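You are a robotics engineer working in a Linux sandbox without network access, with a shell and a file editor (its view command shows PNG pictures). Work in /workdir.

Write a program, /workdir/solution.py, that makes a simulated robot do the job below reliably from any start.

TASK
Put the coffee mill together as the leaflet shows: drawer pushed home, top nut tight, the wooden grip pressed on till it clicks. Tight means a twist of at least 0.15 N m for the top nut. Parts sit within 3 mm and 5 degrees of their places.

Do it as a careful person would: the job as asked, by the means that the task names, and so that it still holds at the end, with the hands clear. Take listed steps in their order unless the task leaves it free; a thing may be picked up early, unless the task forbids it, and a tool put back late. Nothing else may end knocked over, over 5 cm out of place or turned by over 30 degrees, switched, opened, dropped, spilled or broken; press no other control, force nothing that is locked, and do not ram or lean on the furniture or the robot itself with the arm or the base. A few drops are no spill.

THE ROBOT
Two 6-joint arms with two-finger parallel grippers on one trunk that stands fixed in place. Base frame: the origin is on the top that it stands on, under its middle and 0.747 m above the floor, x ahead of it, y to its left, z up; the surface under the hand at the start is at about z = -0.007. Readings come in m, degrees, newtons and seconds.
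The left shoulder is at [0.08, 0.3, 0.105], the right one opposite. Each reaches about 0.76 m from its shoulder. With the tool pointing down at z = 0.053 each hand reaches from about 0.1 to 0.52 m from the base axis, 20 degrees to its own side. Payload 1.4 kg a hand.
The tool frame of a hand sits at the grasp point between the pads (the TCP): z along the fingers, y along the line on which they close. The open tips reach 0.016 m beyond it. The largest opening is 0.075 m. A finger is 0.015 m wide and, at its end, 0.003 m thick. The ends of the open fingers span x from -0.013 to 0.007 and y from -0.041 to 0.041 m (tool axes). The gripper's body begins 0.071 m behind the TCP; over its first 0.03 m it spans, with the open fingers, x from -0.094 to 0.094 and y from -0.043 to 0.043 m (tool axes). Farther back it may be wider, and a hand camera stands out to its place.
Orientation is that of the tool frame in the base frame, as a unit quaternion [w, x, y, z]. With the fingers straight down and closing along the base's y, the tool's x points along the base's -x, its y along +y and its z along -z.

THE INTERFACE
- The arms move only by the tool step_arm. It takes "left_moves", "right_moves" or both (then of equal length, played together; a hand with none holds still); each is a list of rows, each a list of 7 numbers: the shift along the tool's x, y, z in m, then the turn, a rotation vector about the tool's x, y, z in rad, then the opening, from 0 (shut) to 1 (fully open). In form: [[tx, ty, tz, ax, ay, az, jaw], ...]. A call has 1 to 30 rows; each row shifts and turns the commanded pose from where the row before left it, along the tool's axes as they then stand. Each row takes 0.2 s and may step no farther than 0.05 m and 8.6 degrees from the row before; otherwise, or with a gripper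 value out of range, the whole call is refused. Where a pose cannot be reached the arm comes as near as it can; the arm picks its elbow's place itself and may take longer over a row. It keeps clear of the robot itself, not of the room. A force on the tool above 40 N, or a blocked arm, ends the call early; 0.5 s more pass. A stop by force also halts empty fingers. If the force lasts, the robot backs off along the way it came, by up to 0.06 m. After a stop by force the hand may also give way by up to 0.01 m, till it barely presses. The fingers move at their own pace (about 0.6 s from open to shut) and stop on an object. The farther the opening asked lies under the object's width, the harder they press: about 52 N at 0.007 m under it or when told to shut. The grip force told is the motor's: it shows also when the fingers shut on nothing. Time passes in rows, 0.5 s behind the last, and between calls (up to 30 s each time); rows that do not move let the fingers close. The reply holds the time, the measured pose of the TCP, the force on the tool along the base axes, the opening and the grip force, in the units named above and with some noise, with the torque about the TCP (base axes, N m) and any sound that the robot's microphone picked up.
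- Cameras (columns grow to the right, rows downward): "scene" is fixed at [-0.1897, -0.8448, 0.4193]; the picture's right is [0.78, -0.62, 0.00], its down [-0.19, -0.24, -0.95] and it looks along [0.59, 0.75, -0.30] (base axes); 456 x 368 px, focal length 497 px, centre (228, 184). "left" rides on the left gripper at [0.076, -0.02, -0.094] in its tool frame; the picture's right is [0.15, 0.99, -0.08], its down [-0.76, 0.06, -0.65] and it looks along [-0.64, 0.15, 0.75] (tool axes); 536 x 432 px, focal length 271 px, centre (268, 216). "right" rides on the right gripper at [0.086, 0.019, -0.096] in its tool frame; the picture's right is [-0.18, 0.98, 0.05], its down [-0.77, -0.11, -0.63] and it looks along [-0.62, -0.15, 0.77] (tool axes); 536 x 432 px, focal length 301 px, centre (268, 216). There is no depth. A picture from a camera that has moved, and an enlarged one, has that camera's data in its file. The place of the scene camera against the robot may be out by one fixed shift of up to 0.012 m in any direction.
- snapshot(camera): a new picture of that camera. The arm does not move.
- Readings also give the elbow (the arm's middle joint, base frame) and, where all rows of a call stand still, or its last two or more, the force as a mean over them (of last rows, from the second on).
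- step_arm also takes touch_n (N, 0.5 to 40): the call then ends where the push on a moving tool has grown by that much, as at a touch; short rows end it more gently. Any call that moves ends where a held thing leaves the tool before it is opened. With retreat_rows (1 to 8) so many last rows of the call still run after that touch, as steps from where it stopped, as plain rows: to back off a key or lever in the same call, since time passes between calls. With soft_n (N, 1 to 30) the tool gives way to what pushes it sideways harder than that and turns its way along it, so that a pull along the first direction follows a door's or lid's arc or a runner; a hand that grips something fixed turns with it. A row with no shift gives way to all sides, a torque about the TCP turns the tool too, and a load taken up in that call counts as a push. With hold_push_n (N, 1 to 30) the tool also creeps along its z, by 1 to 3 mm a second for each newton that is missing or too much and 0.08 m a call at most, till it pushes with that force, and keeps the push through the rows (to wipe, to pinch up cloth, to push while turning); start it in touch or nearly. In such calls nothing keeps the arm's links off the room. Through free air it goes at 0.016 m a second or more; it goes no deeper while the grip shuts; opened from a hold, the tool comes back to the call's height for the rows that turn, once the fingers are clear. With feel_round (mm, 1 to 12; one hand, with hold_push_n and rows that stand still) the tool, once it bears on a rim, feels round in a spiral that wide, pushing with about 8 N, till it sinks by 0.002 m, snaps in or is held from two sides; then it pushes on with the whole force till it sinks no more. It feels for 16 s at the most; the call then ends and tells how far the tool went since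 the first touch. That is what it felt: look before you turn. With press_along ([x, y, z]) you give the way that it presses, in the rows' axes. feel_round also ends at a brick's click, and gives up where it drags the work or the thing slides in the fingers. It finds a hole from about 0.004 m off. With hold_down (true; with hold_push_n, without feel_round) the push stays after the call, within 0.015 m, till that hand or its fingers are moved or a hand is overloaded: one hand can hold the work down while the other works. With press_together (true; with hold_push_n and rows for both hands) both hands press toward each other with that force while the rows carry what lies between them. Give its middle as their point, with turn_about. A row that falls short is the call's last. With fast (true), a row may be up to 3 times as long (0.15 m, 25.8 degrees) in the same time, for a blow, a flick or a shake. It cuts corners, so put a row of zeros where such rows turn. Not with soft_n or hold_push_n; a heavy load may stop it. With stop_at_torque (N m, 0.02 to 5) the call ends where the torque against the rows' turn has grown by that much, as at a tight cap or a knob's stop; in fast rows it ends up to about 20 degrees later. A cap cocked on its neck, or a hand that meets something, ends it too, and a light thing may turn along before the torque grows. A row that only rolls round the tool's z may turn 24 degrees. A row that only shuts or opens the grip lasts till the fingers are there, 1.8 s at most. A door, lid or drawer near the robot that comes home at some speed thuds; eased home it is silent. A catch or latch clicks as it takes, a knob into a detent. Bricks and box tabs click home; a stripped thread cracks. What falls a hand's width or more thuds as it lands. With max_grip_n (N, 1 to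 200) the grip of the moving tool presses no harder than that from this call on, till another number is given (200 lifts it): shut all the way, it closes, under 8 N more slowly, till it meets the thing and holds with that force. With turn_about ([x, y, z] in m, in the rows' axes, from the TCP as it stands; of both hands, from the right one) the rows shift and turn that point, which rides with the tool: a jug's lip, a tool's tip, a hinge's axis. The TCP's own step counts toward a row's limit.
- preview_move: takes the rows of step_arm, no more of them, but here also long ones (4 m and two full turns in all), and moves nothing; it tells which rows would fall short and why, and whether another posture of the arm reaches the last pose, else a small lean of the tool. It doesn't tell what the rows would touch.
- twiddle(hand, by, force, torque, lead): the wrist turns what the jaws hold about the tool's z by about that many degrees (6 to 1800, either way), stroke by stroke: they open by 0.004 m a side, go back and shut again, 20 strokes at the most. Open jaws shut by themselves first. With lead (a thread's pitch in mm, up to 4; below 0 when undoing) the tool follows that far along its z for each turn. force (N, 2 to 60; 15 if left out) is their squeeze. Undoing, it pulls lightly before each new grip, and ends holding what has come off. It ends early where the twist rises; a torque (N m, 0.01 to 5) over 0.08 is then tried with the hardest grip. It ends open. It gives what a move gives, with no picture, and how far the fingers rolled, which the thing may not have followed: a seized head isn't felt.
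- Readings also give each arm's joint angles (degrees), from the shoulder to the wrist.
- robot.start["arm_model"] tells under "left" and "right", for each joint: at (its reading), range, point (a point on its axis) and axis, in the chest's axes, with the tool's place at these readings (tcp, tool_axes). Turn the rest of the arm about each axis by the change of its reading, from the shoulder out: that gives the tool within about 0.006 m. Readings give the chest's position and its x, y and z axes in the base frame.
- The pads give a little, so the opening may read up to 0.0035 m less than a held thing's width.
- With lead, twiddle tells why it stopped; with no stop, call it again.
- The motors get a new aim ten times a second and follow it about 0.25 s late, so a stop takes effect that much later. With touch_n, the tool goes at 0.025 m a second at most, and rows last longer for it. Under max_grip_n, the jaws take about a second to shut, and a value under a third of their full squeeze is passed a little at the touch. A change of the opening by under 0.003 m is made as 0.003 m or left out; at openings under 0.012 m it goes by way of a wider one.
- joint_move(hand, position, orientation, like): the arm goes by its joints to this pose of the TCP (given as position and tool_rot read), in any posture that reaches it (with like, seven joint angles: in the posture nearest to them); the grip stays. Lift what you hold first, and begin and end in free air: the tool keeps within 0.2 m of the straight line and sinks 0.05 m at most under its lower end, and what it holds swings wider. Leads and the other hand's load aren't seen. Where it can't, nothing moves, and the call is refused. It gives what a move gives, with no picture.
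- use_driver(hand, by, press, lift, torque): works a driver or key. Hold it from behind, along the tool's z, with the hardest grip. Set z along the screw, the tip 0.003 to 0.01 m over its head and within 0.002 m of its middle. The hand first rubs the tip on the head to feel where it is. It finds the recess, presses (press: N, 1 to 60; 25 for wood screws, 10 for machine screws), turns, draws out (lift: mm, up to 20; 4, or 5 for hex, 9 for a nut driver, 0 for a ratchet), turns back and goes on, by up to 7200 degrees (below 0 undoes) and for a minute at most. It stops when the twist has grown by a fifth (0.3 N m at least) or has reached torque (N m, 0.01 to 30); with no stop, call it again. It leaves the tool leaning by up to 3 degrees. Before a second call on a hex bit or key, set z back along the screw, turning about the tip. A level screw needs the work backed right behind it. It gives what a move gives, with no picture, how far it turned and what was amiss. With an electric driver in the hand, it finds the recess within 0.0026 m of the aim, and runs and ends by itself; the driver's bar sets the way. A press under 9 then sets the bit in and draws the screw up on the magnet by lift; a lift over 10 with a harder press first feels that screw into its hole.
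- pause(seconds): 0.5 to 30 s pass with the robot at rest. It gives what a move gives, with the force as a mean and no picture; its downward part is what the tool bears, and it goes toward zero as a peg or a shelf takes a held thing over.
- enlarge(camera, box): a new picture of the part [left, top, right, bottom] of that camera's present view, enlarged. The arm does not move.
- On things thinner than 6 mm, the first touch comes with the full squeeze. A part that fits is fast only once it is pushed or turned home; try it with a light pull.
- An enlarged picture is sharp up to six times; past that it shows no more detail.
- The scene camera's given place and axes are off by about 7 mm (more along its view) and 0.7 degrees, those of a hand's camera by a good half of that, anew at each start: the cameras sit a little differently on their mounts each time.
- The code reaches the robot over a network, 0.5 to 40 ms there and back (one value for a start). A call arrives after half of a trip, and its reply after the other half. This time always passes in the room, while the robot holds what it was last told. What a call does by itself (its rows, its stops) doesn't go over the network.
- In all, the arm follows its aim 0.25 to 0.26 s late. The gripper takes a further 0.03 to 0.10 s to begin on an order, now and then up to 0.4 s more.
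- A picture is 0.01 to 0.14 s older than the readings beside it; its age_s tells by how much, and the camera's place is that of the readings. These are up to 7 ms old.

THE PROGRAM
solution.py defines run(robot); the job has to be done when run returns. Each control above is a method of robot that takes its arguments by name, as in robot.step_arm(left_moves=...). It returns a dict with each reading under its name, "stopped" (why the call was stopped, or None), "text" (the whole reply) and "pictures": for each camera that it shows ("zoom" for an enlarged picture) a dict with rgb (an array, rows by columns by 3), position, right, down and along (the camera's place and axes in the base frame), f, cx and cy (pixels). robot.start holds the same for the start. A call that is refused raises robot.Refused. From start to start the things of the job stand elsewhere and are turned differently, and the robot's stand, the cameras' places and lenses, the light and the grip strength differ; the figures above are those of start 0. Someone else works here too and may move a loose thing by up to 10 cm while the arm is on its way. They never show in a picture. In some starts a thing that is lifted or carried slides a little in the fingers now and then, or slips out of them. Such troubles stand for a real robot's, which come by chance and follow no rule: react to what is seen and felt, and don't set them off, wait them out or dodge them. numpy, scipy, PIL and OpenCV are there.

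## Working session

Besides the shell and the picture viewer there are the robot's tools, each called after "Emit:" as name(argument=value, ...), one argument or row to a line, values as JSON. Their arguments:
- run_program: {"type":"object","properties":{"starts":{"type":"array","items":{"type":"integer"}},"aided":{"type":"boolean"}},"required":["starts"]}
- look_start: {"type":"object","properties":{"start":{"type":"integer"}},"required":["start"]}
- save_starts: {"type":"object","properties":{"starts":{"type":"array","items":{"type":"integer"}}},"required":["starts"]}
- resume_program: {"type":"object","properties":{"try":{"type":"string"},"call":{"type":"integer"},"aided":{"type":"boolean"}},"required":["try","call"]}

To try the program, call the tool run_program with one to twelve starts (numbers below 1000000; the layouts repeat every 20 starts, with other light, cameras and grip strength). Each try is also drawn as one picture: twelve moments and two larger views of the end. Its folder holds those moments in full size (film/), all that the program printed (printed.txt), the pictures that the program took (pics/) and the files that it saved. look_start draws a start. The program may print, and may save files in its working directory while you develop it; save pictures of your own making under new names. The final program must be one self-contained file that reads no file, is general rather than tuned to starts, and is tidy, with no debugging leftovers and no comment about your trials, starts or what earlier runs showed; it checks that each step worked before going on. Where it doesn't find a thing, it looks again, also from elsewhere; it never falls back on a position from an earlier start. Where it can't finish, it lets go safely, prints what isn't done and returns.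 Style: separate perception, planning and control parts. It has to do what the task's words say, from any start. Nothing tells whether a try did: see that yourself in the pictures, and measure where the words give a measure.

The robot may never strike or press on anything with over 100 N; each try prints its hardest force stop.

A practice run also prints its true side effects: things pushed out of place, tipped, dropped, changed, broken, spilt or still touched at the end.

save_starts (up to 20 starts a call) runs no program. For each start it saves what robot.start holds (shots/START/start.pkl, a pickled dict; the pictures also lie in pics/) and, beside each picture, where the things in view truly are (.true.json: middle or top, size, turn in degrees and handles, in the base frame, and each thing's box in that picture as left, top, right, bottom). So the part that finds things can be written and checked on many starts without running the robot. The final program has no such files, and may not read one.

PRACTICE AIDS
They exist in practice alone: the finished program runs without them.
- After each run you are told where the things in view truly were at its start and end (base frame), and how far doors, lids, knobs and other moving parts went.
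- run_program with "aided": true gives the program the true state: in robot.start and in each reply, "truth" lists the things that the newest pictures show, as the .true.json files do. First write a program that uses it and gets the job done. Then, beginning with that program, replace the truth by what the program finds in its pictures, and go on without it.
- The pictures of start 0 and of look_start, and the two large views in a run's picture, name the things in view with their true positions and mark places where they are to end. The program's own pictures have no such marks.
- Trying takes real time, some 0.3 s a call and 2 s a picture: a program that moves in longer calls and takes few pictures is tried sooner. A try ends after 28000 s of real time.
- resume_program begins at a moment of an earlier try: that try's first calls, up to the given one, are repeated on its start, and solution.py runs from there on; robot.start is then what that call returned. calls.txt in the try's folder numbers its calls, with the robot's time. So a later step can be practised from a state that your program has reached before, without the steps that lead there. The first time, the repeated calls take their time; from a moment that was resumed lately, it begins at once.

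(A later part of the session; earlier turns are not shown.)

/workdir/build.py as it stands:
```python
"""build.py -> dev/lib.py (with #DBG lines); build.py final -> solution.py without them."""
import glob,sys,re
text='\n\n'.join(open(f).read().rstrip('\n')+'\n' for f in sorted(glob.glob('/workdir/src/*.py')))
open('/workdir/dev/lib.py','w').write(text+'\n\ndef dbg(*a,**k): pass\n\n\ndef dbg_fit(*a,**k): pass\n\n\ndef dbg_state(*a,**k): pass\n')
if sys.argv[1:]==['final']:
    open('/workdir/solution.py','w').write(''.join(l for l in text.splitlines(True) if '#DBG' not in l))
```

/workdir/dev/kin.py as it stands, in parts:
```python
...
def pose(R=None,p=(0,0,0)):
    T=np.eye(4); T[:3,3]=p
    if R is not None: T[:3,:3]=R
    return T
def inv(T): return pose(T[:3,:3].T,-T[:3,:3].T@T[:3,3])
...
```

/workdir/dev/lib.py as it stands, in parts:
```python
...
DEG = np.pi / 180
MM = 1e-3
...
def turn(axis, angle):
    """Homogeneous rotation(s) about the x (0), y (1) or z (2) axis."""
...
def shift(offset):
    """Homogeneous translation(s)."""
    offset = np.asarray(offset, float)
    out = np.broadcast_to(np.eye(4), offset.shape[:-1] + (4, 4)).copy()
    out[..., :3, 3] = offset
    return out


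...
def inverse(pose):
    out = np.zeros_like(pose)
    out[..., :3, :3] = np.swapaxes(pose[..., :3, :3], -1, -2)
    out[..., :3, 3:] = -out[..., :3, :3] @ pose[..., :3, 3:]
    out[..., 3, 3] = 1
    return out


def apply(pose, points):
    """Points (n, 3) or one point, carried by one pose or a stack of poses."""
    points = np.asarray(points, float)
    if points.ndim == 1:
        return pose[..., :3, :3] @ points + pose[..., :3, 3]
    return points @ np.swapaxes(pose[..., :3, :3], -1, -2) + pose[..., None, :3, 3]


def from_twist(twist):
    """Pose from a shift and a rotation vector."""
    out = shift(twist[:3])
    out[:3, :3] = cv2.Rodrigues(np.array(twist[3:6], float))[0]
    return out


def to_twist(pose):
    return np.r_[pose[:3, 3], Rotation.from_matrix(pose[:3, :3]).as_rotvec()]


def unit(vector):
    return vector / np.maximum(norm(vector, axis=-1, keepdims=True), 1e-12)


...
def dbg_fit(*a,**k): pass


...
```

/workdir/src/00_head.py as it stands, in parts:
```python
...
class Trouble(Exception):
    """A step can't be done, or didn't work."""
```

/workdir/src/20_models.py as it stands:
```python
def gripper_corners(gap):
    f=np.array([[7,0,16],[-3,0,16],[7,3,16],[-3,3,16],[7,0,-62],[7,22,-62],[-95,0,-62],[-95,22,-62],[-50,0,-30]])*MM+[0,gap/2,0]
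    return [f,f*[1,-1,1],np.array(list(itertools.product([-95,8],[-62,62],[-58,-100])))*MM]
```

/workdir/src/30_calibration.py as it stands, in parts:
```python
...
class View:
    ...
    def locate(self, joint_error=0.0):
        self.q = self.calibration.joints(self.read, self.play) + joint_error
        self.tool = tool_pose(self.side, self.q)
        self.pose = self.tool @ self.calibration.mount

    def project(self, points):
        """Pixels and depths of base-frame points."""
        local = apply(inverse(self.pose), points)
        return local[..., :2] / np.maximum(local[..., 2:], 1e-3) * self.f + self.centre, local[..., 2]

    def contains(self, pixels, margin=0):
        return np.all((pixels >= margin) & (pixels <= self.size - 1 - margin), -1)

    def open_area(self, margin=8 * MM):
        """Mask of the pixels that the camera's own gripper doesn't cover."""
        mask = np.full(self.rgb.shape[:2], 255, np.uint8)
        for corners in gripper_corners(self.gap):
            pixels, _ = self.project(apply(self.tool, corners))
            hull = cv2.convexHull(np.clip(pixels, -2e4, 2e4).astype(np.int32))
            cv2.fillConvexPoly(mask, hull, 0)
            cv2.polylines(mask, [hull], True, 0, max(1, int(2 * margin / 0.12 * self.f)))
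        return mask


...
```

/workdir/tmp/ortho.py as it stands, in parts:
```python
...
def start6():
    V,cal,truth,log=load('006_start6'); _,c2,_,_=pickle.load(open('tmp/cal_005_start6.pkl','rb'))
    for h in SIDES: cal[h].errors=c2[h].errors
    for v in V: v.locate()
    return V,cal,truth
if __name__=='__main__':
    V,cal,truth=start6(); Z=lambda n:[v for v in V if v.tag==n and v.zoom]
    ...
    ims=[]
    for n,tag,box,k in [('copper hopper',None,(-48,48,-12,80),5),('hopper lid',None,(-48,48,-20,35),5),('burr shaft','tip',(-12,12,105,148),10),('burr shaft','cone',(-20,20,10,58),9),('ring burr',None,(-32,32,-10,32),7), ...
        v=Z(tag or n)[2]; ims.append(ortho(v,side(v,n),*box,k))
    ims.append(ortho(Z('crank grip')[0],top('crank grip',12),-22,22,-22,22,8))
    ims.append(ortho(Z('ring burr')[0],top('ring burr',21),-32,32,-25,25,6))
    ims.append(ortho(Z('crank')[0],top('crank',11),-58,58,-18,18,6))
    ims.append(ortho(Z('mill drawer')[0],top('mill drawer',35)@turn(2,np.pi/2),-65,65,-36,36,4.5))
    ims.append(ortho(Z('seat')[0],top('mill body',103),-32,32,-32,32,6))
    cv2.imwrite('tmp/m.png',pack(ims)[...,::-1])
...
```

View /workdir/tmp/m.png

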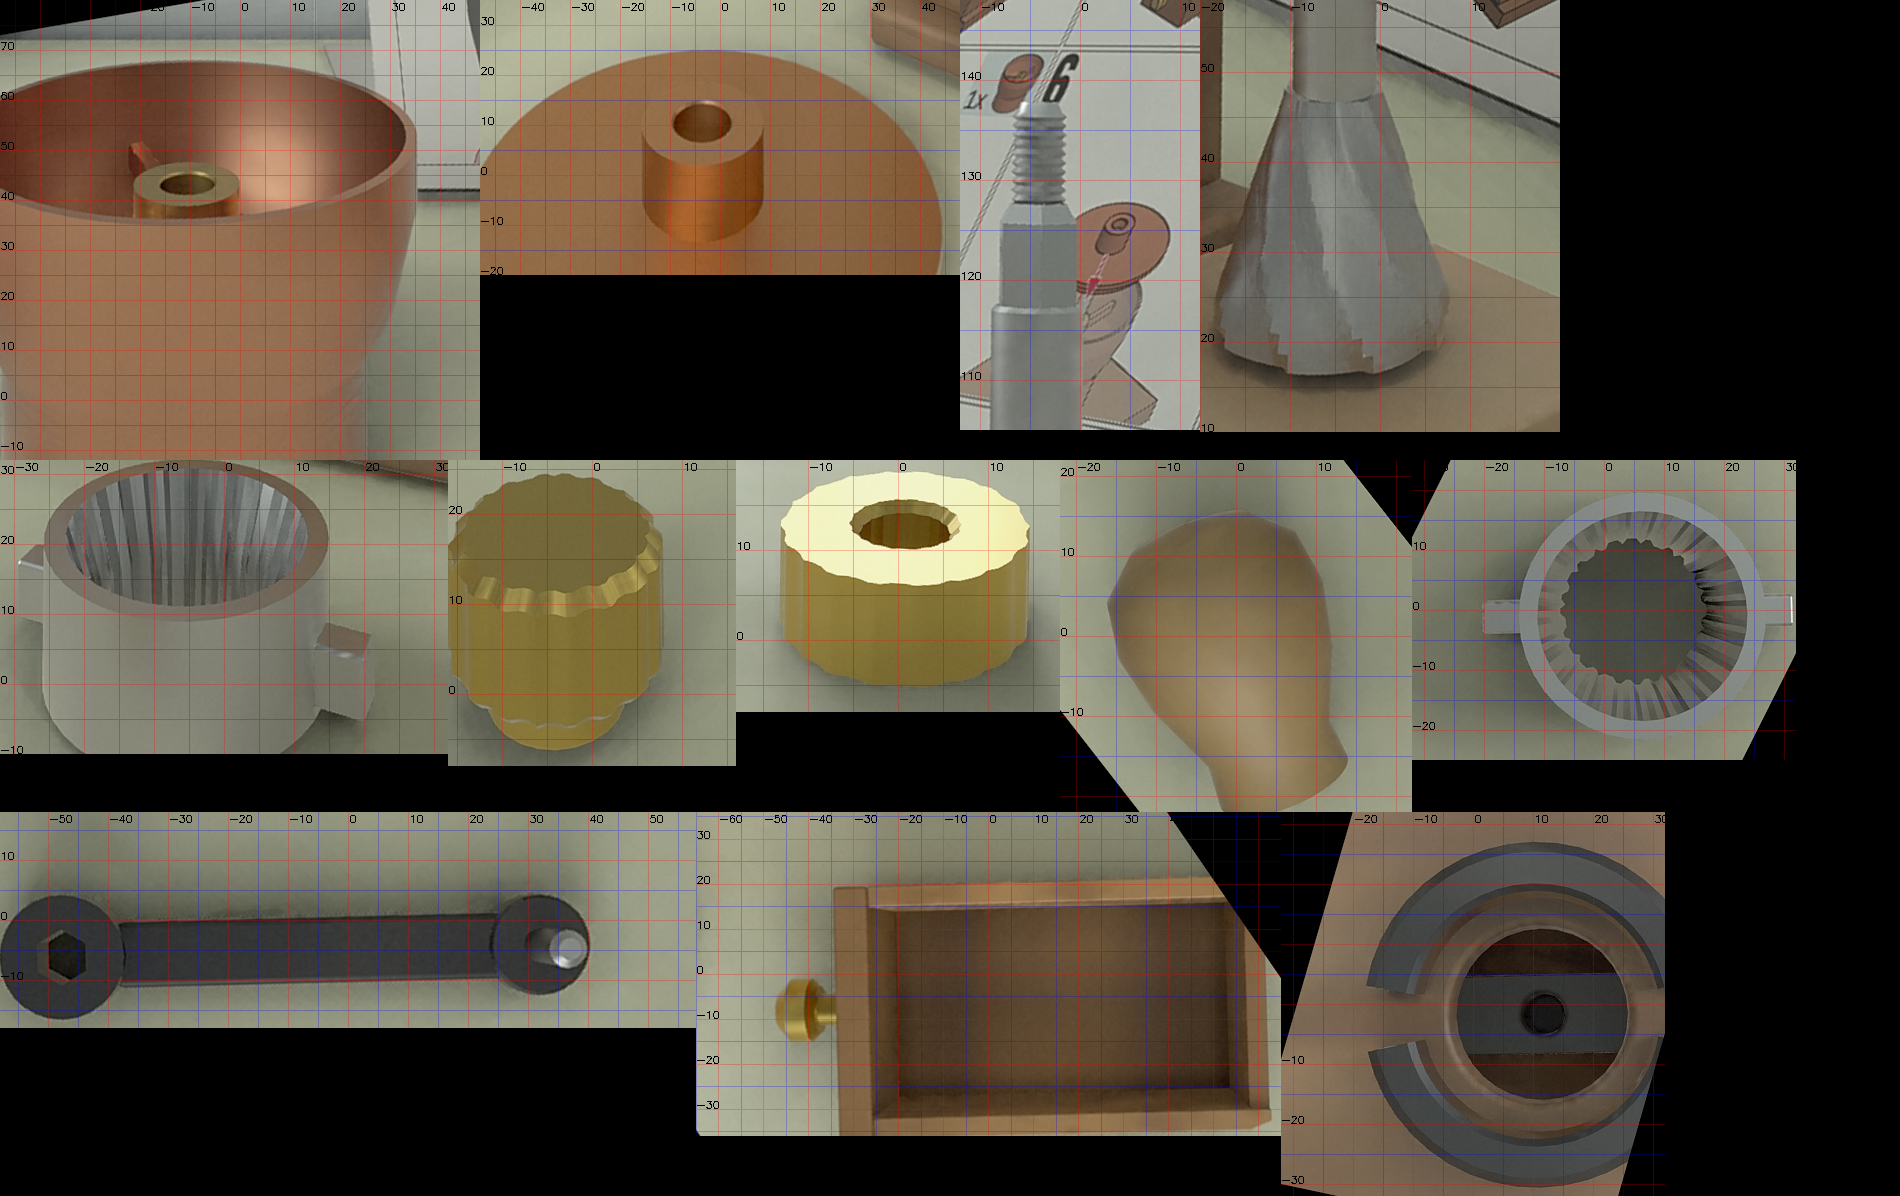

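```bash
cd /workdir; cat > src/20_solids.py <<'E'
# ---------------------------------------------------------------------------
# Shape models
#
# A solid gives its signed distance and samples of its edges. A sample is a row
# of: point, tangent, the normals of the two faces that meet there, whether the
# edge shows even when it isn't the outline, and its rounding radius.
# ---------------------------------------------------------------------------

def edge_rows(points, tangent, first, second, sharp, rounding=0.0):
    rows = np.zeros((len(points), 14))
    for at, values in zip((0, 3, 6, 9), (points, tangent, first, second)):
        rows[:, at:at + 3] = values
    rows[:, 12], rows[:, 13] = sharp, rounding
    return rows


def spaced(start, end):
    """Sample points on a line; long lines get them more thinly."""
    count = int(1.1 * (norm(end - start) / MM) ** 0.75 + 0.63)
    return start + np.outer((np.arange(count) + 0.5) / max(count, 1), end - start)


class Convex:
    """The convex hull of some corners (mm), optionally with rounded edges."""

    def __init__(self, corners, rounding=0.0):
        self.corners, self.rounding = np.array(corners, float) * MM, rounding * MM
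        hull = ConvexHull(self.corners)
        self.planes = hull.equations[np.unique(hull.equations.round(7) + 0.0, axis=0, return_index=True)[1]]
        touching = np.abs(self.corners @ self.planes[:, :3].T + self.planes[:, 3]) < 1e-7
        rows = []
        for i, j in itertools.combinations(range(len(self.corners)), 2):
            normals = self.planes[touching[i] & touching[j], :3]
            if len(normals) == 2:
                start, end = self.corners[[i, j]]
                rows.append(edge_rows(spaced(start, end), unit(end - start), *normals,
                                      normals[0] @ normals[1] < 0.8, self.rounding))
        self.edges = np.vstack(rows)

    def distance(self, points):
        return (points @ self.planes[:, :3].T + self.planes[:, 3]).max(-1) - self.rounding


class Block(Convex):
    """A box over three ranges (mm)."""

    def __init__(self, x, y, z, rounding=0.0):
        ranges = [(min(r) + rounding, max(r) - rounding) for r in (x, y, z)]
        super().__init__(list(itertools.product(*ranges)), rounding)
        self.middle, self.half = self.corners.mean(0), np.ptp(self.corners, axis=0) / 2

    def distance(self, points):
        beyond = np.abs(points - self.middle) - self.half
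        return norm(np.maximum(beyond, 0), axis=-1) + np.minimum(beyond.max(-1), 0) - self.rounding


class Lathe:
    """A turned solid; its profile of (radius, height) in mm runs counter-clockwise."""
    FACETS = 72

    def __init__(self, profile, at=(0, 0, 0), tip=0.0, slot=None):
        self.profile = np.array(profile, float) * MM
        self.frame = shift(np.array(at) * MM) @ turn(0, tip)
        self.slot = slot
        self.steps = np.roll(self.profile, -1, 0) - self.profile
        normals = unit(self.steps)[:, ::-1] * [1, -1]
        rows = []
        for k, (corner, step) in enumerate(zip(self.profile, self.steps)):
            if corner[0] > 0:
                count = 4 * int(4.3 * (corner[0] / MM) ** 0.5)
                angles = (np.arange(count) + 0.5) * 2 * np.pi / count
                rows.append(edge_rows(self.spin(corner, angles), self.spin((1, 0), angles + np.pi / 2),
                                      self.spin(normals[k - 1], angles), self.spin(normals[k], angles),
                                      normals[k - 1] @ normals[k] < 0.8))
            angles, half = np.arange(self.FACETS) * 2 * np.pi / self.FACETS, np.pi / self.FACETS
            for point in spaced(corner, corner + step):
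                if point[0] > 0 and abs(normals[k, 0]) > 0.1:
                    rows.append(edge_rows(self.spin(point, angles), self.spin(unit(step), angles),
                                          self.spin(normals[k], angles - half),
                                          self.spin(normals[k], angles + half), False))
        self.edges = moved_edges(self.frame, np.vstack(rows))
        if slot:
            self.edges = self.edges[np.abs(self.edges[:, 1]) > slot * MM]

    @staticmethod
    def spin(point, angles):
        return np.c_[point[0] * np.cos(angles), point[0] * np.sin(angles), np.full(len(angles), point[1])]

    def distance(self, points):
        local = (points - self.frame[:3, 3]) @ self.frame[:3, :3]
        r = np.hypot(local[..., 0], local[..., 1])[..., None] - self.profile[:, 0]
        z = local[..., 2:] - self.profile[:, 1]
        dr, dz = self.steps.T
        along = np.clip((r * dr + z * dz) / (dr ** 2 + dz ** 2), 0, 1)
        on_axis = (self.profile[:, 0] == 0) & (dr == 0)
        size = np.sqrt(((r - along * dr) ** 2 + (z - along * dz) ** 2 + on_axis).min(-1))
        crossings = ((z >= 0) != (z >= dz)) & ((z * dr - r * dz) * dz > 0)
        signed = np.where(crossings.sum(-1) % 2, -size, size)
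        return np.maximum(signed, self.slot * MM - np.abs(local[..., 1])) if self.slot else signed


def moved_edges(pose, edges):
    out = edges.copy()
    out[:, :12] = (edges[:, :12].reshape(-1, 3) @ pose[:3, :3].T).reshape(-1, 12)
    out[:, :3] += pose[:3, 3]
    return out


def hexagon(across, heights):
    """Corners of a hexagon with flats toward +x and -x, at each of the heights."""
    angles = (np.arange(6) + 0.5) * np.pi / 3
    return [(across / 3 ** 0.5 * np.cos(a), across / 3 ** 0.5 * np.sin(a), z) for z in heights for a in angles]


class Shape:
    """A union of solids."""

    def __init__(self, *solids):
        self.solids = solids
        kept = []
        for solid in solids:
            edges = solid.edges
            probe = edges[:, :3] + unit(edges[:, 6:9] + edges[:, 9:12]) * (edges[:, 13:] + 0.3 * MM)
            exposed = np.ones(len(edges), bool)
            for other in solids:
                if other is not solid:
                    exposed &= other.distance(probe) > 0.27 * MM
            kept.append(edges[exposed])
        self.edges = np.vstack(kept)
        self.low = (self.edges[:, :3] - self.edges[:, 13:]).min(0)
        self.high = (self.edges[:, :3] + self.edges[:, 13:]).max(0)

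    def distance(self, points):
        return np.min([solid.distance(points) for solid in self.solids], axis=0)


@dataclass(eq=False)
class Body:
    """A shape at some pose and scale."""
    shape: Shape
    pose: np.ndarray
    scale: float = 1.0

    def at(self, pose):
        return Body(self.shape, pose, self.scale)

    def point(self, local_mm):
        return apply(self.pose, np.array(local_mm, float) * MM * self.scale)

    def corners(self):
        return apply(self.pose, np.array(list(itertools.product(*zip(self.shape.low, self.shape.high)))) * self.scale)

    def distance(self, points):
        return self.shape.distance((points - self.pose[:3, 3]) @ self.pose[:3, :3] / self.scale) * self.scale

    def hides(self, points, eye):
        """Which of the points this body hides from the eye."""
        start = apply(inverse(self.pose), points) / self.scale
        way = apply(inverse(self.pose), eye) / self.scale - start
        length, way = norm(way, axis=1), unit(way) + 1e-12
        low, high = (self.shape.low - start) / way, (self.shape.high - start) / way
        gone = np.maximum(np.minimum(low, high).max(1), 0)
        end = np.minimum(np.maximum(low, high).min(1), length)
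        hidden, live = np.zeros(len(points), bool), np.flatnonzero(gone < end)
        for count in range(45):
            if not len(live):
                break
            free = self.shape.distance(start[live] + gone[live, None] * way[live])
            hidden[live] = free < 0
            gone[live] += np.maximum(free, (0.6 + 0.08 * count) * MM)
            live = live[(free >= 0) & (gone[live] < end[live])]
        return hidden
E
cat > src/21_shapes.py <<'E'
SHAPES = {
    "mill": Shape(
        Block((-63, 63), (-62, 62), (0, 8.1), 2),
        Block((-61, 61), (-60, 60), (78, 91), 2),
        Block((-55, -29.5), (-54, 54), (8.1, 78)),
        Block((29.5, 55), (-54, 54), (8.1, 78)),
        Block((-29.5, 29.5), (-54, -44), (45, 78)),
        Block((-29.5, 29.5), (44, 54), (8.1, 78)),
        Lathe([(21.1, 91), (29.3, 91), (29.3, 101.5), (27.8, 103), (22.6, 103), (21.1, 101.5)], slot=4.5)),
    "drawer": Shape(
        Block((-28.5, 28.5), (0, 7), (0, 35)),
        Block((-28, -23), (7, 99), (0, 34)),
        Block((23, 28), (7, 99), (0, 34)),
        Block((-23, 23), (94, 99), (0, 33.5)),
        Block((-23, 23), (7, 94), (0, 4)),
        Lathe([(0, 0), (3, 0), (3, 5), (7.5, 8), (7.5, 12), (4.5, 15), (0, 15)], (0, 0, 17.5), np.pi / 2)),
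    "holder": Shape(Block((-28.6, 28.6), (-28.6, 28.6), (0, 24.7), 1.5)),
    "shaft": Shape(
        Lathe([(0, 0), (3, 0), (3, 19.5), (13.2, 19.5), (13.2, 22), (5.8, 45), (4.5, 45), (4.5, 118), (0, 118)]),
        Convex(hexagon(7.5, (118, 127)) + hexagon(5.5, (129.5,))),
        Lathe([(0, 129.5), (2.6, 129.5), (2.6, 138.2), (1.7, 140), (0, 140)])),
    "ring": Shape(
        Lathe([(15, 0), (20.5, 0), (20.5, 21), (17.4, 21), (13, 8)]),
        Block((20, 27.5), (-2.9, 2.9), (0.5, 11)),
        Block((-27.5, -20), (-2.9, 2.9), (0.5, 11))),
    "hopper": Shape(
        Lathe([(30.5, 0), (33, 0), (33, 24), (38, 33), (41.5, 46), (43, 61), (41, 61), (39.5, 46), (36, 34),
               (26, 24), (30.5, 22)]),
        Lathe([(5.1, 40), (9.6, 40), (9.6, 52), (5.1, 52)])),
    "lid": Shape(Lathe([(5.3, 0), (43.5, 0), (43.5, 3), (11, 5), (11, 22), (5.3, 22)])),
    "collar": Shape(Lathe([(5.1, 0), (13.7, 0), (13.7, 10.6), (6.2, 10.6), (5.1, 9.5)])),
    "crank": Shape(
        Lathe([(4.3, 0), (10.8, 0), (10.8, 11), (4.3, 11)]),
        Block((9, 74), (-5.6, 5.6), (2.5, 8.5), 0.8),
        Lathe([(0, 0), (8.4, 0), (8.4, 10.9), (2.9, 10.9), (2.9, 26), (1.8, 27.6), (0, 27.6)], (80, 0, 0))),
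    "nut": Shape(Lathe([(0, 0), (8, 0), (8, 4), (11.9, 4), (11.9, 16.6), (10.4, 18.2), (0, 18.2)])),
    "grip": Shape(Lathe([(0, 0), (8.1, 0), (7.6, 6), (11.2, 14), (13, 19.5), (13.5, 26), (10.3, 31.5), (5, 35),
                         (0, 35)])),
}
E
cat > src/22_gripper.py <<'E'
FINGER = [(7, 0, 16), (-3, 0, 16), (7, 3, 16), (-3, 3, 16), (7, 0, -56), (7, 20, -56), (-68, 0, -56), (-68, 20, -56)]
FINGERS = [Shape(Convex(np.array(FINGER) * [1, sign, 1])) for sign in (1, -1)]
PALM = Shape(Block((-95, 8), (-62, 62), (-90, -56)))
MOTOR = Shape(Lathe([(0, -200), (29, -200), (29, -90), (0, -90)], (-44, 0, 0)))


def gripper_bodies(tool, gap):
    """The two fingers, the palm and the motor of a gripper."""
    fingers = [Body(shape, tool @ shift([0, sign * gap / 2, 0])) for shape, sign in zip(FINGERS, (1, -1))]
    return fingers + [Body(PALM, tool), Body(MOTOR, tool)]
E
rm src/20_models.py
python3 - <<'E'
p='/workdir/src/30_calibration.py'; s=open(p).read()
s=s.replace("""        for corners in gripper_corners(self.gap):
            pixels, _ = self.project(apply(self.tool, corners))
""","""        for body in gripper_bodies(self.tool, self.gap)[:3]:
            pixels, _ = self.project(apply(body.pose, np.vstack([s.corners for s in body.shape.solids])))
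""")
open(p,'w').write(s)
E
cat > src/32_fit.py <<'E'
# ---------------------------------------------------------------------------
# Perception: fitting shape models to the edges in pictures
# ---------------------------------------------------------------------------

def spread(across, up, tip, yaw):
    """Standard deviations of a pose, from mm and degrees."""
    return np.array([across * MM, across * MM, up * MM, tip * DEG, tip * DEG, yaw * DEG])


CAMERA_SPREAD = spread(0.8, 0.8, 0.12, 0.12)


def sample(image, pixels):
    """The image's values at (rows, columns, 2) pixel positions; zero outside it."""
    return cv2.remap(image, pixels.astype(np.float32), None, cv2.INTER_LINEAR)


def gradients(view):
    """The picture's gradient tensor (xx, xy, yy) over brightness and colour, in units of its grain."""
    if "gradients" not in view.cache:
        red, green, blue = np.log(view.rgb.astype(np.float32) + 25).transpose(2, 0, 1)
        tensor = 0
        for channel, blur, floor in (((red + green + blue) / 3, 0.8, 0.0045), (red - blue, 1.1, 0.003),
                                     (green - (red + blue) / 2, 1.1, 0.002)):
            smooth = cv2.GaussianBlur(channel, (0, 0), blur)
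            dx, dy = (cv2.Scharr(smooth, cv2.CV_32F, k, 1 - k, scale=1 / 32) for k in (1, 0))
            grain = max(1.3 * float(np.percentile(np.hypot(dx, dy)[::3, ::3], 30)), floor)
            tensor = tensor + np.dstack([dx * dx, dx * dy, dy * dy]) / grain ** 2
        view.cache["gradients"] = tensor
    return view.cache["gradients"]


def edge_strength(view, pixels, normals):
    """How clearly the picture changes across, and not along, an edge."""
    xx, xy, yy = sample(gradients(view), pixels).transpose(2, 0, 1)
    nx, ny = normals.T[:, :, None].astype(np.float32)
    across = np.maximum(xx * nx * nx + 2 * xy * nx * ny + yy * ny * ny, 0)
    return np.maximum(np.sqrt(across) - 1.5 * np.sqrt(np.maximum(xx + yy - across, 0)) - 1, 0)


@dataclass
class Outline:
    """The visible edge samples of one body in one picture."""
    rows: np.ndarray
    points: np.ndarray
    pixels: np.ndarray
    normals: np.ndarray
    slopes: np.ndarray  # pixels along the normal per metre that the point moves
    weights: np.ndarray


def outline(body, view, blockers=(), limit=400):
    edges = body.shape.edges
    sight = apply(inverse(body.pose), view.pose[:3, 3]) / body.scale - edges[:, :3]
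    first, second = (np.einsum("ij,ij->i", edges[:, k:k + 3], sight) > 0 for k in (6, 9))
    rows = np.flatnonzero((first != second) | (first & second & (edges[:, 12] > 0)))
    edges, rim = edges[rows], (first != second)[rows]
    outward = unit(edges[:, 6:9] + edges[:, 9:12])
    sideways = unit(np.cross(edges[:, 3:6], sight[rows]))
    outward[rim] = (sideways * np.sign((sideways * outward).sum(1, keepdims=True)))[rim]
    points = apply(body.pose, (edges[:, :3] + edges[:, 13:] * outward) * body.scale)
    pixels, depth = view.project(points)
    keep = np.flatnonzero(view.contains(pixels, 3) & (depth > 0.02))
    keep = keep[::1 + len(keep) // (2 * limit)]
    for blocker in (body, *(b for b in blockers if b is not body)):
        probes = points[keep] + 0.3 * MM * outward[keep] @ body.pose[:3, :3].T
        keep = keep[~blocker.hides(probes, view.pose[:3, 3])]
    points, pixels = points[keep], pixels[keep]
    ahead, _ = view.project(points + 1e-4 * edges[keep, 3:6] @ body.pose[:3, :3].T)
    normals = unit(ahead - pixels)[:, ::-1] * [1, -1]
    local = np.c_[normals * view.f, -((pixels - view.centre) * normals).sum(1)] / depth[keep, None]
    weights = np.where(rim, 1.0, np.where(edges[:, 13] > 0, 0.15, 0.7))[keep]
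    return Outline(rows[keep], points, pixels, normals, local @ view.pose[:3, :3].T, weights)


@dataclass(eq=False)
class Freedom:
    """Bodies or views that may move together, about a pivot, within a spread (base axes)."""
    members: list
    spread: np.ndarray
    pivot: np.ndarray = None

    def __post_init__(self):
        self.pivot = np.array(self.members[0].pose[:3, 3] if self.pivot is None else self.pivot)

    def move(self, twist):
        motion = shift(self.pivot) @ from_twist(twist) @ shift(-self.pivot)
        self.pivot = self.pivot + twist[:3]
        for member in self.members:
            member.pose = motion @ member.pose


def camera_freedoms(views, size=CAMERA_SPREAD):
    """One freedom for each standpoint from which the views were taken."""
    groups = {}
    for view in views:
        groups.setdefault((view.side, view.read.tobytes()), []).append(view)
    return [Freedom(group, size) for group in groups.values()]


class Fit:
    """Moves bodies and cameras within their freedoms till the models' edges lie on the pictures'."""

    def __init__(self, bodies, views, freedoms, blockers=(), scale_spread=0.0):
        self.bodies, self.views, self.freedoms, self.blockers = bodies, views, freedoms, list(blockers)
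        self.spread = np.concatenate([f.spread for f in freedoms] + [[scale_spread]])
        self.state = np.zeros(len(self.spread))  # in units of the spread
        self.variance = np.eye(len(self.spread))
        self.random = np.random.default_rng(0)

    def run(self, search=True):
        if search:
            self.measure(None)
            self.move(self.search())
        for tolerances in ((4, 3, 2, 2), (1.5, 1, 1, 1)):
            self.measure(3 * tolerances[0])
            self.move(self.settle(tolerances))
        dbg_fit(self)  #DBG
        return self

    def measure(self, reach):
        """Reads the edge strength along each sample's normal, and how each freedom moves the sample."""
        self.outlines, slopes = [], []
        for view in self.views:
            hand = gripper_bodies(view.pose @ inverse(view.calibration.mount), view.gap)[:3]
            for body in self.bodies:
                line = outline(body, view, self.bodies + self.blockers + [b for b in hand if b.shape is not body.shape])
                columns = [np.c_[line.slopes, np.cross(line.points - f.pivot, line.slopes)]
                           * ((body in f.members) - (view in f.members)) for f in self.freedoms]
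                growth = (line.slopes * (line.points - body.pose[:3, 3])).sum(1, keepdims=True)
                if len(line.points):
                    self.outlines.append((body, view, line))
                    slopes.append(np.hstack(columns + [growth]) * self.spread)
        if not slopes:
            raise Trouble("the thing looked for isn't in view")
        self.slopes = np.vstack(slopes)
        self.weights = np.concatenate([line.weights for _, _, line in self.outlines])
        per_metre = np.concatenate([norm(line.slopes, axis=1) for _, _, line in self.outlines])
        self.blur = np.hypot(0.6, 0.17 * MM * per_metre)  # pixels by which a right match may be off
        wanted = 2.7 * np.percentile(norm(self.slopes, axis=1), 90) if reach is None else reach * self.blur.max()
        self.reach = int(np.clip(wanted, 4, 110))
        steps = np.arange(-self.reach, self.reach + 1)[:, None]
        self.strength = np.vstack([edge_strength(view, line.pixels[:, None] + steps * line.normals[:, None],
                                                 line.normals) for _, view, line in self.outlines])

    def search(self):
        """A particle search over all freedoms, from coarse to fine."""
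        pick = np.sort(self.random.permutation(len(self.slopes))[:450])
        slopes, strength = self.slopes[pick].astype(np.float32), self.strength[pick]
        merit = strength / (strength + 3) * self.weights[pick, None].astype(np.float32)
        blur = self.blur[pick]
        values, axes = np.linalg.eigh((slopes / blur[:, None]).T @ (slopes / blur[:, None]) / len(pick))
        particles = self.random.normal(size=(900, len(self.state))) * self.random.uniform(0.2, 1.3, (900, 1))
        start = (np.arange(len(pick)) * merit.shape[1]).astype(np.int32)
        for width in np.geomspace(max(0.45 * np.sqrt(values.sum()), 1.5), 1.2, 9):
            field_ = np.zeros_like(merit)
            sizes = np.round(width * blur).astype(int)
            for size in np.unique(sizes):
                wide = ndimage.maximum_filter1d(merit[sizes == size], size + 1, axis=1)
                field_[sizes == size] = ndimage.uniform_filter1d(wide, 2 * size + 1, axis=1)
            field_[:, [0, -1]] = field_.mean(1, keepdims=True)
            at = np.clip(particles.astype(np.float32) @ slopes.T + (self.reach + 0.5), 0, 2 * self.reach)
            score = 160 * field_.ravel()[at.astype(np.int32) + start].mean(1) - 0.5 * (particles ** 2).sum(1)
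            best = particles[np.argsort(-score)[:40]]
            jitter = np.minimum(0.35, 0.45 * width / np.sqrt(np.maximum(values, 1e-9)))
            noise = self.random.normal(size=(560, len(jitter))) * self.random.uniform(0.2, 1, (560, 1)) * jitter
            particles = np.vstack([best, best[(40 * self.random.random(560) ** 2).astype(int)] + noise @ axes.T])
            particles -= particles @ axes[:, values < 1e-3] @ axes[:, values < 1e-3].T
        return best[0]

    def settle(self, tolerances):
        """Robust least squares on the nearest clear edge of each sample."""
        left, here, right = self.strength[:, :-2], self.strength[:, 1:-1], self.strength[:, 2:]
        merit = np.where((here > left) & (here >= right), here / (here + 3), 0)
        offsets = np.arange(1 - self.reach, self.reach) + np.clip(
            0.5 * (right - left) / np.maximum(2 * here - left - right, 1e-6), -0.5, 0.5)
        rows, step = np.arange(len(merit)), np.zeros(len(self.state))
        for tolerance in tolerances:
            miss = (offsets - (self.slopes @ step)[:, None]) / (tolerance * self.blur[:, None])
            likely = merit / (1 + 0.5 * miss ** 2) ** 2
            best = likely.argmax(1)
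            weight = 0.5 * self.weights * likely[rows, best] / (tolerance * self.blur) ** 2
            self.variance = np.linalg.inv(self.slopes.T * weight @ self.slopes + np.eye(len(step)))
            step = self.variance @ (self.slopes.T @ (weight * offsets[rows, best]) - self.state)
        self.misses = offsets[rows, best] - self.slopes @ step
        self.hits = np.minimum(2 * merit[rows, best], 1) * (np.abs(self.misses) < 1.6 * self.blur)
        return step

    def move(self, step):
        self.state += step
        change = step * self.spread
        for k, freedom in enumerate(self.freedoms):
            freedom.move(change[6 * k:6 * k + 6])
        for body in self.bodies:
            body.scale *= 1 + change[-1]

    def support(self, body=None, views=None):
        """The share of a body's visible edges that the pictures confirm."""
        chosen = np.concatenate([np.full(len(line.points), body in (None, b) and (views is None or v in views))
                                 for b, v, line in self.outlines])
        return (self.hits * self.weights)[chosen].sum() / (self.weights[chosen].sum() + 4)
E
cat > dev/draw.py <<'E'
import cv2,numpy as np
def overlay(fit,view,k=1,gam=.7,crop=False):
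    im=(255*(view.rgb/255)**gam).astype(np.uint8); im=cv2.resize(im,None,fx=k,fy=k,interpolation=cv2.INTER_CUBIC); i=0; allp=[]
    for b,v,l in fit.outlines:
        n=len(l.points)
        if v is view:
            import lib
            e=b.shape.edges
            st=getattr(fit,'last',None)
            px=l.pixels+l.normals*((fit.slopes[i:i+n]@st)[:,None] if st is not None else 0); allp.append(px)
            for p,h in zip((px+.5)*k-.5,fit.hits[i:i+n]): cv2.circle(im,(int(p[0]*16),int(p[1]*16)),14,(0,255,0) if h>.5 else (255,0,255),-1,cv2.LINE_AA,4)
        i+=n
    if crop and allp:
        p=np.vstack(allp)*k; a=np.maximum(p.min(0)-15,0).astype(int); b=(p.max(0)+15).astype(int); im=im[a[1]:b[1],a[0]:b[0]]
    return im
def pack(ims,W=1900):
    rows=[[]]
    for i in ims:
        if rows[-1] and sum(j.shape[1] for j in rows[-1])+i.shape[1]>W: rows.append([])
        rows[-1].append(i)
    out=[]
    for r in rows:
        h=max(i.shape[0] for i in r); out.append(np.hstack([np.pad(i,((0,h-i.shape[0]),(0,0),(0,0))) for i in r]))
    W=max(a.shape[1] for a in out)
    return np.vstack([np.pad(a,((0,0),(0,W-a.shape[1]),(0,0))) for a in out])
def patch(lib):
    old=lib.Fit.move
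    def move(self,step): self.last=step; old(self,step)
    lib.Fit.move=move
E
python3 build.py; cat > tmp/f.py <<'E'
from logs import *
import draw; draw.patch(lib)
sys.path.insert(0,'tmp'); from ortho import start6
NAMES={'mill':'mill body','drawer':'mill drawer','holder':'burr holder','shaft':'burr shaft','ring':'ring burr','hopper':'copper hopper','lid':'hopper lid','collar':'thrust collar','crank':'crank','nut':'top nut','grip':'crank grip'}
def truth_body(n,truth,off=(0,0,0)):
    t=truth[NAMES[n]]; s=truth['burr shaft']['size'][2]/.14; sh=SHAPES[n]
    T=shift(np.array(t['centre'])+off)@turn(2,t['yaw']*DEG)
    if n=='grip': T=T@turn(2,(90+18)*DEG)@turn(1,77*DEG)
    return Body(sh,T@shift(-(sh.low+sh.high)/2*s),s)
if __name__=='__main__':
    V,cal,truth=start6(); ims=[]; out={}
    for n in (sys.argv[1:] or NAMES):
        tags={'mill':['mill body','seat'],'shaft':['burr shaft','tip','cone'],'holder':['burr shaft','cone']}.get(n,[NAMES[n]])
        vs=[v for v in V if v.tag in tags and v.zoom]
        for v in vs: v.locate()
        b=truth_body(n,truth,(0.003,0.006,-0.005)); p0=truth_body(n,truth).pose; t=time.time()
        F=Fit([b],vs,[Freedom([b],spread(4,2.5,.3 if n!='grip' else 5,2 if n!='grip' else 10),b.corners().mean(0))]+camera_freedoms(vs)).run()
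        print(n,'%.2fs'%(time.time()-t),'support %.2f'%F.support(),'at',p0[:2,3],'off',(b.pose[:3,3]-p0[:3,3])/MM,to_twist(b.pose@inverse(p0))[3:]/DEG)
        ims+=[draw.overlay(F,v,.7) for v in (vs[1:] if n not in('shaft','mill','holder') else vs[2::2])]; out[n]=(b.pose,[v.pose for v in vs])
    cv2.imwrite('tmp/m.png',draw.pack(ims)[...,::-1])
E
./py tmp/f.py
```

```text
mill 0.36s support 0.68 at [ 0.41 -0.06] off [-0.9  10.41 -2.56] [-0.    1.02  1.52]
drawer 0.12s support 0.61 at [0.33 0.08] off [-6.91  6.76 -1.8 ] [-0.58  0.23  1.28]
holder 0.14s support 0.90 at [ 0.44 -0.18] off [-0.02 10.48 -2.65] [0.11 0.54 1.19]
shaft 0.28s support 0.62 at [ 0.44 -0.18] off [ 1.34 11.4  -1.54] [ 0.35  0.29 -0.26]
ring 0.12s support 0.78 at [ 0.29 -0.12] off [-1.13  6.28  0.1 ] [0.09 0.5  1.2 ]
hopper 0.14s support 0.41 at [0.42 0.23] off [-9.99  9.84 -2.41] [-0.18  0.4  -0.46]
lid 0.10s support 0.65 at [0.43 0.08] off [-7.62  9.62  3.29] [ 0.09  0.78 -0.07]
collar 0.10s support 0.86 at [ 0.23 -0.13] off [-0.38  4.94  1.96] [0.32 0.4  0.41]
crank 0.14s support 0.71 at [ 0.38 -0.28] off [ 3.5  10.17 -1.75] [0.06 0.21 1.72]
nut 0.11s support 0.59 at [ 0.2  -0.23] off [ 2.11  4.23 -1.1 ] [0.02 0.15 0.09]
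grip 0.11s support 0.75 at [ 0.12 -0.15] off [-0.91  3.42  1.17] [ 3.94 -0.96  1.48]
```

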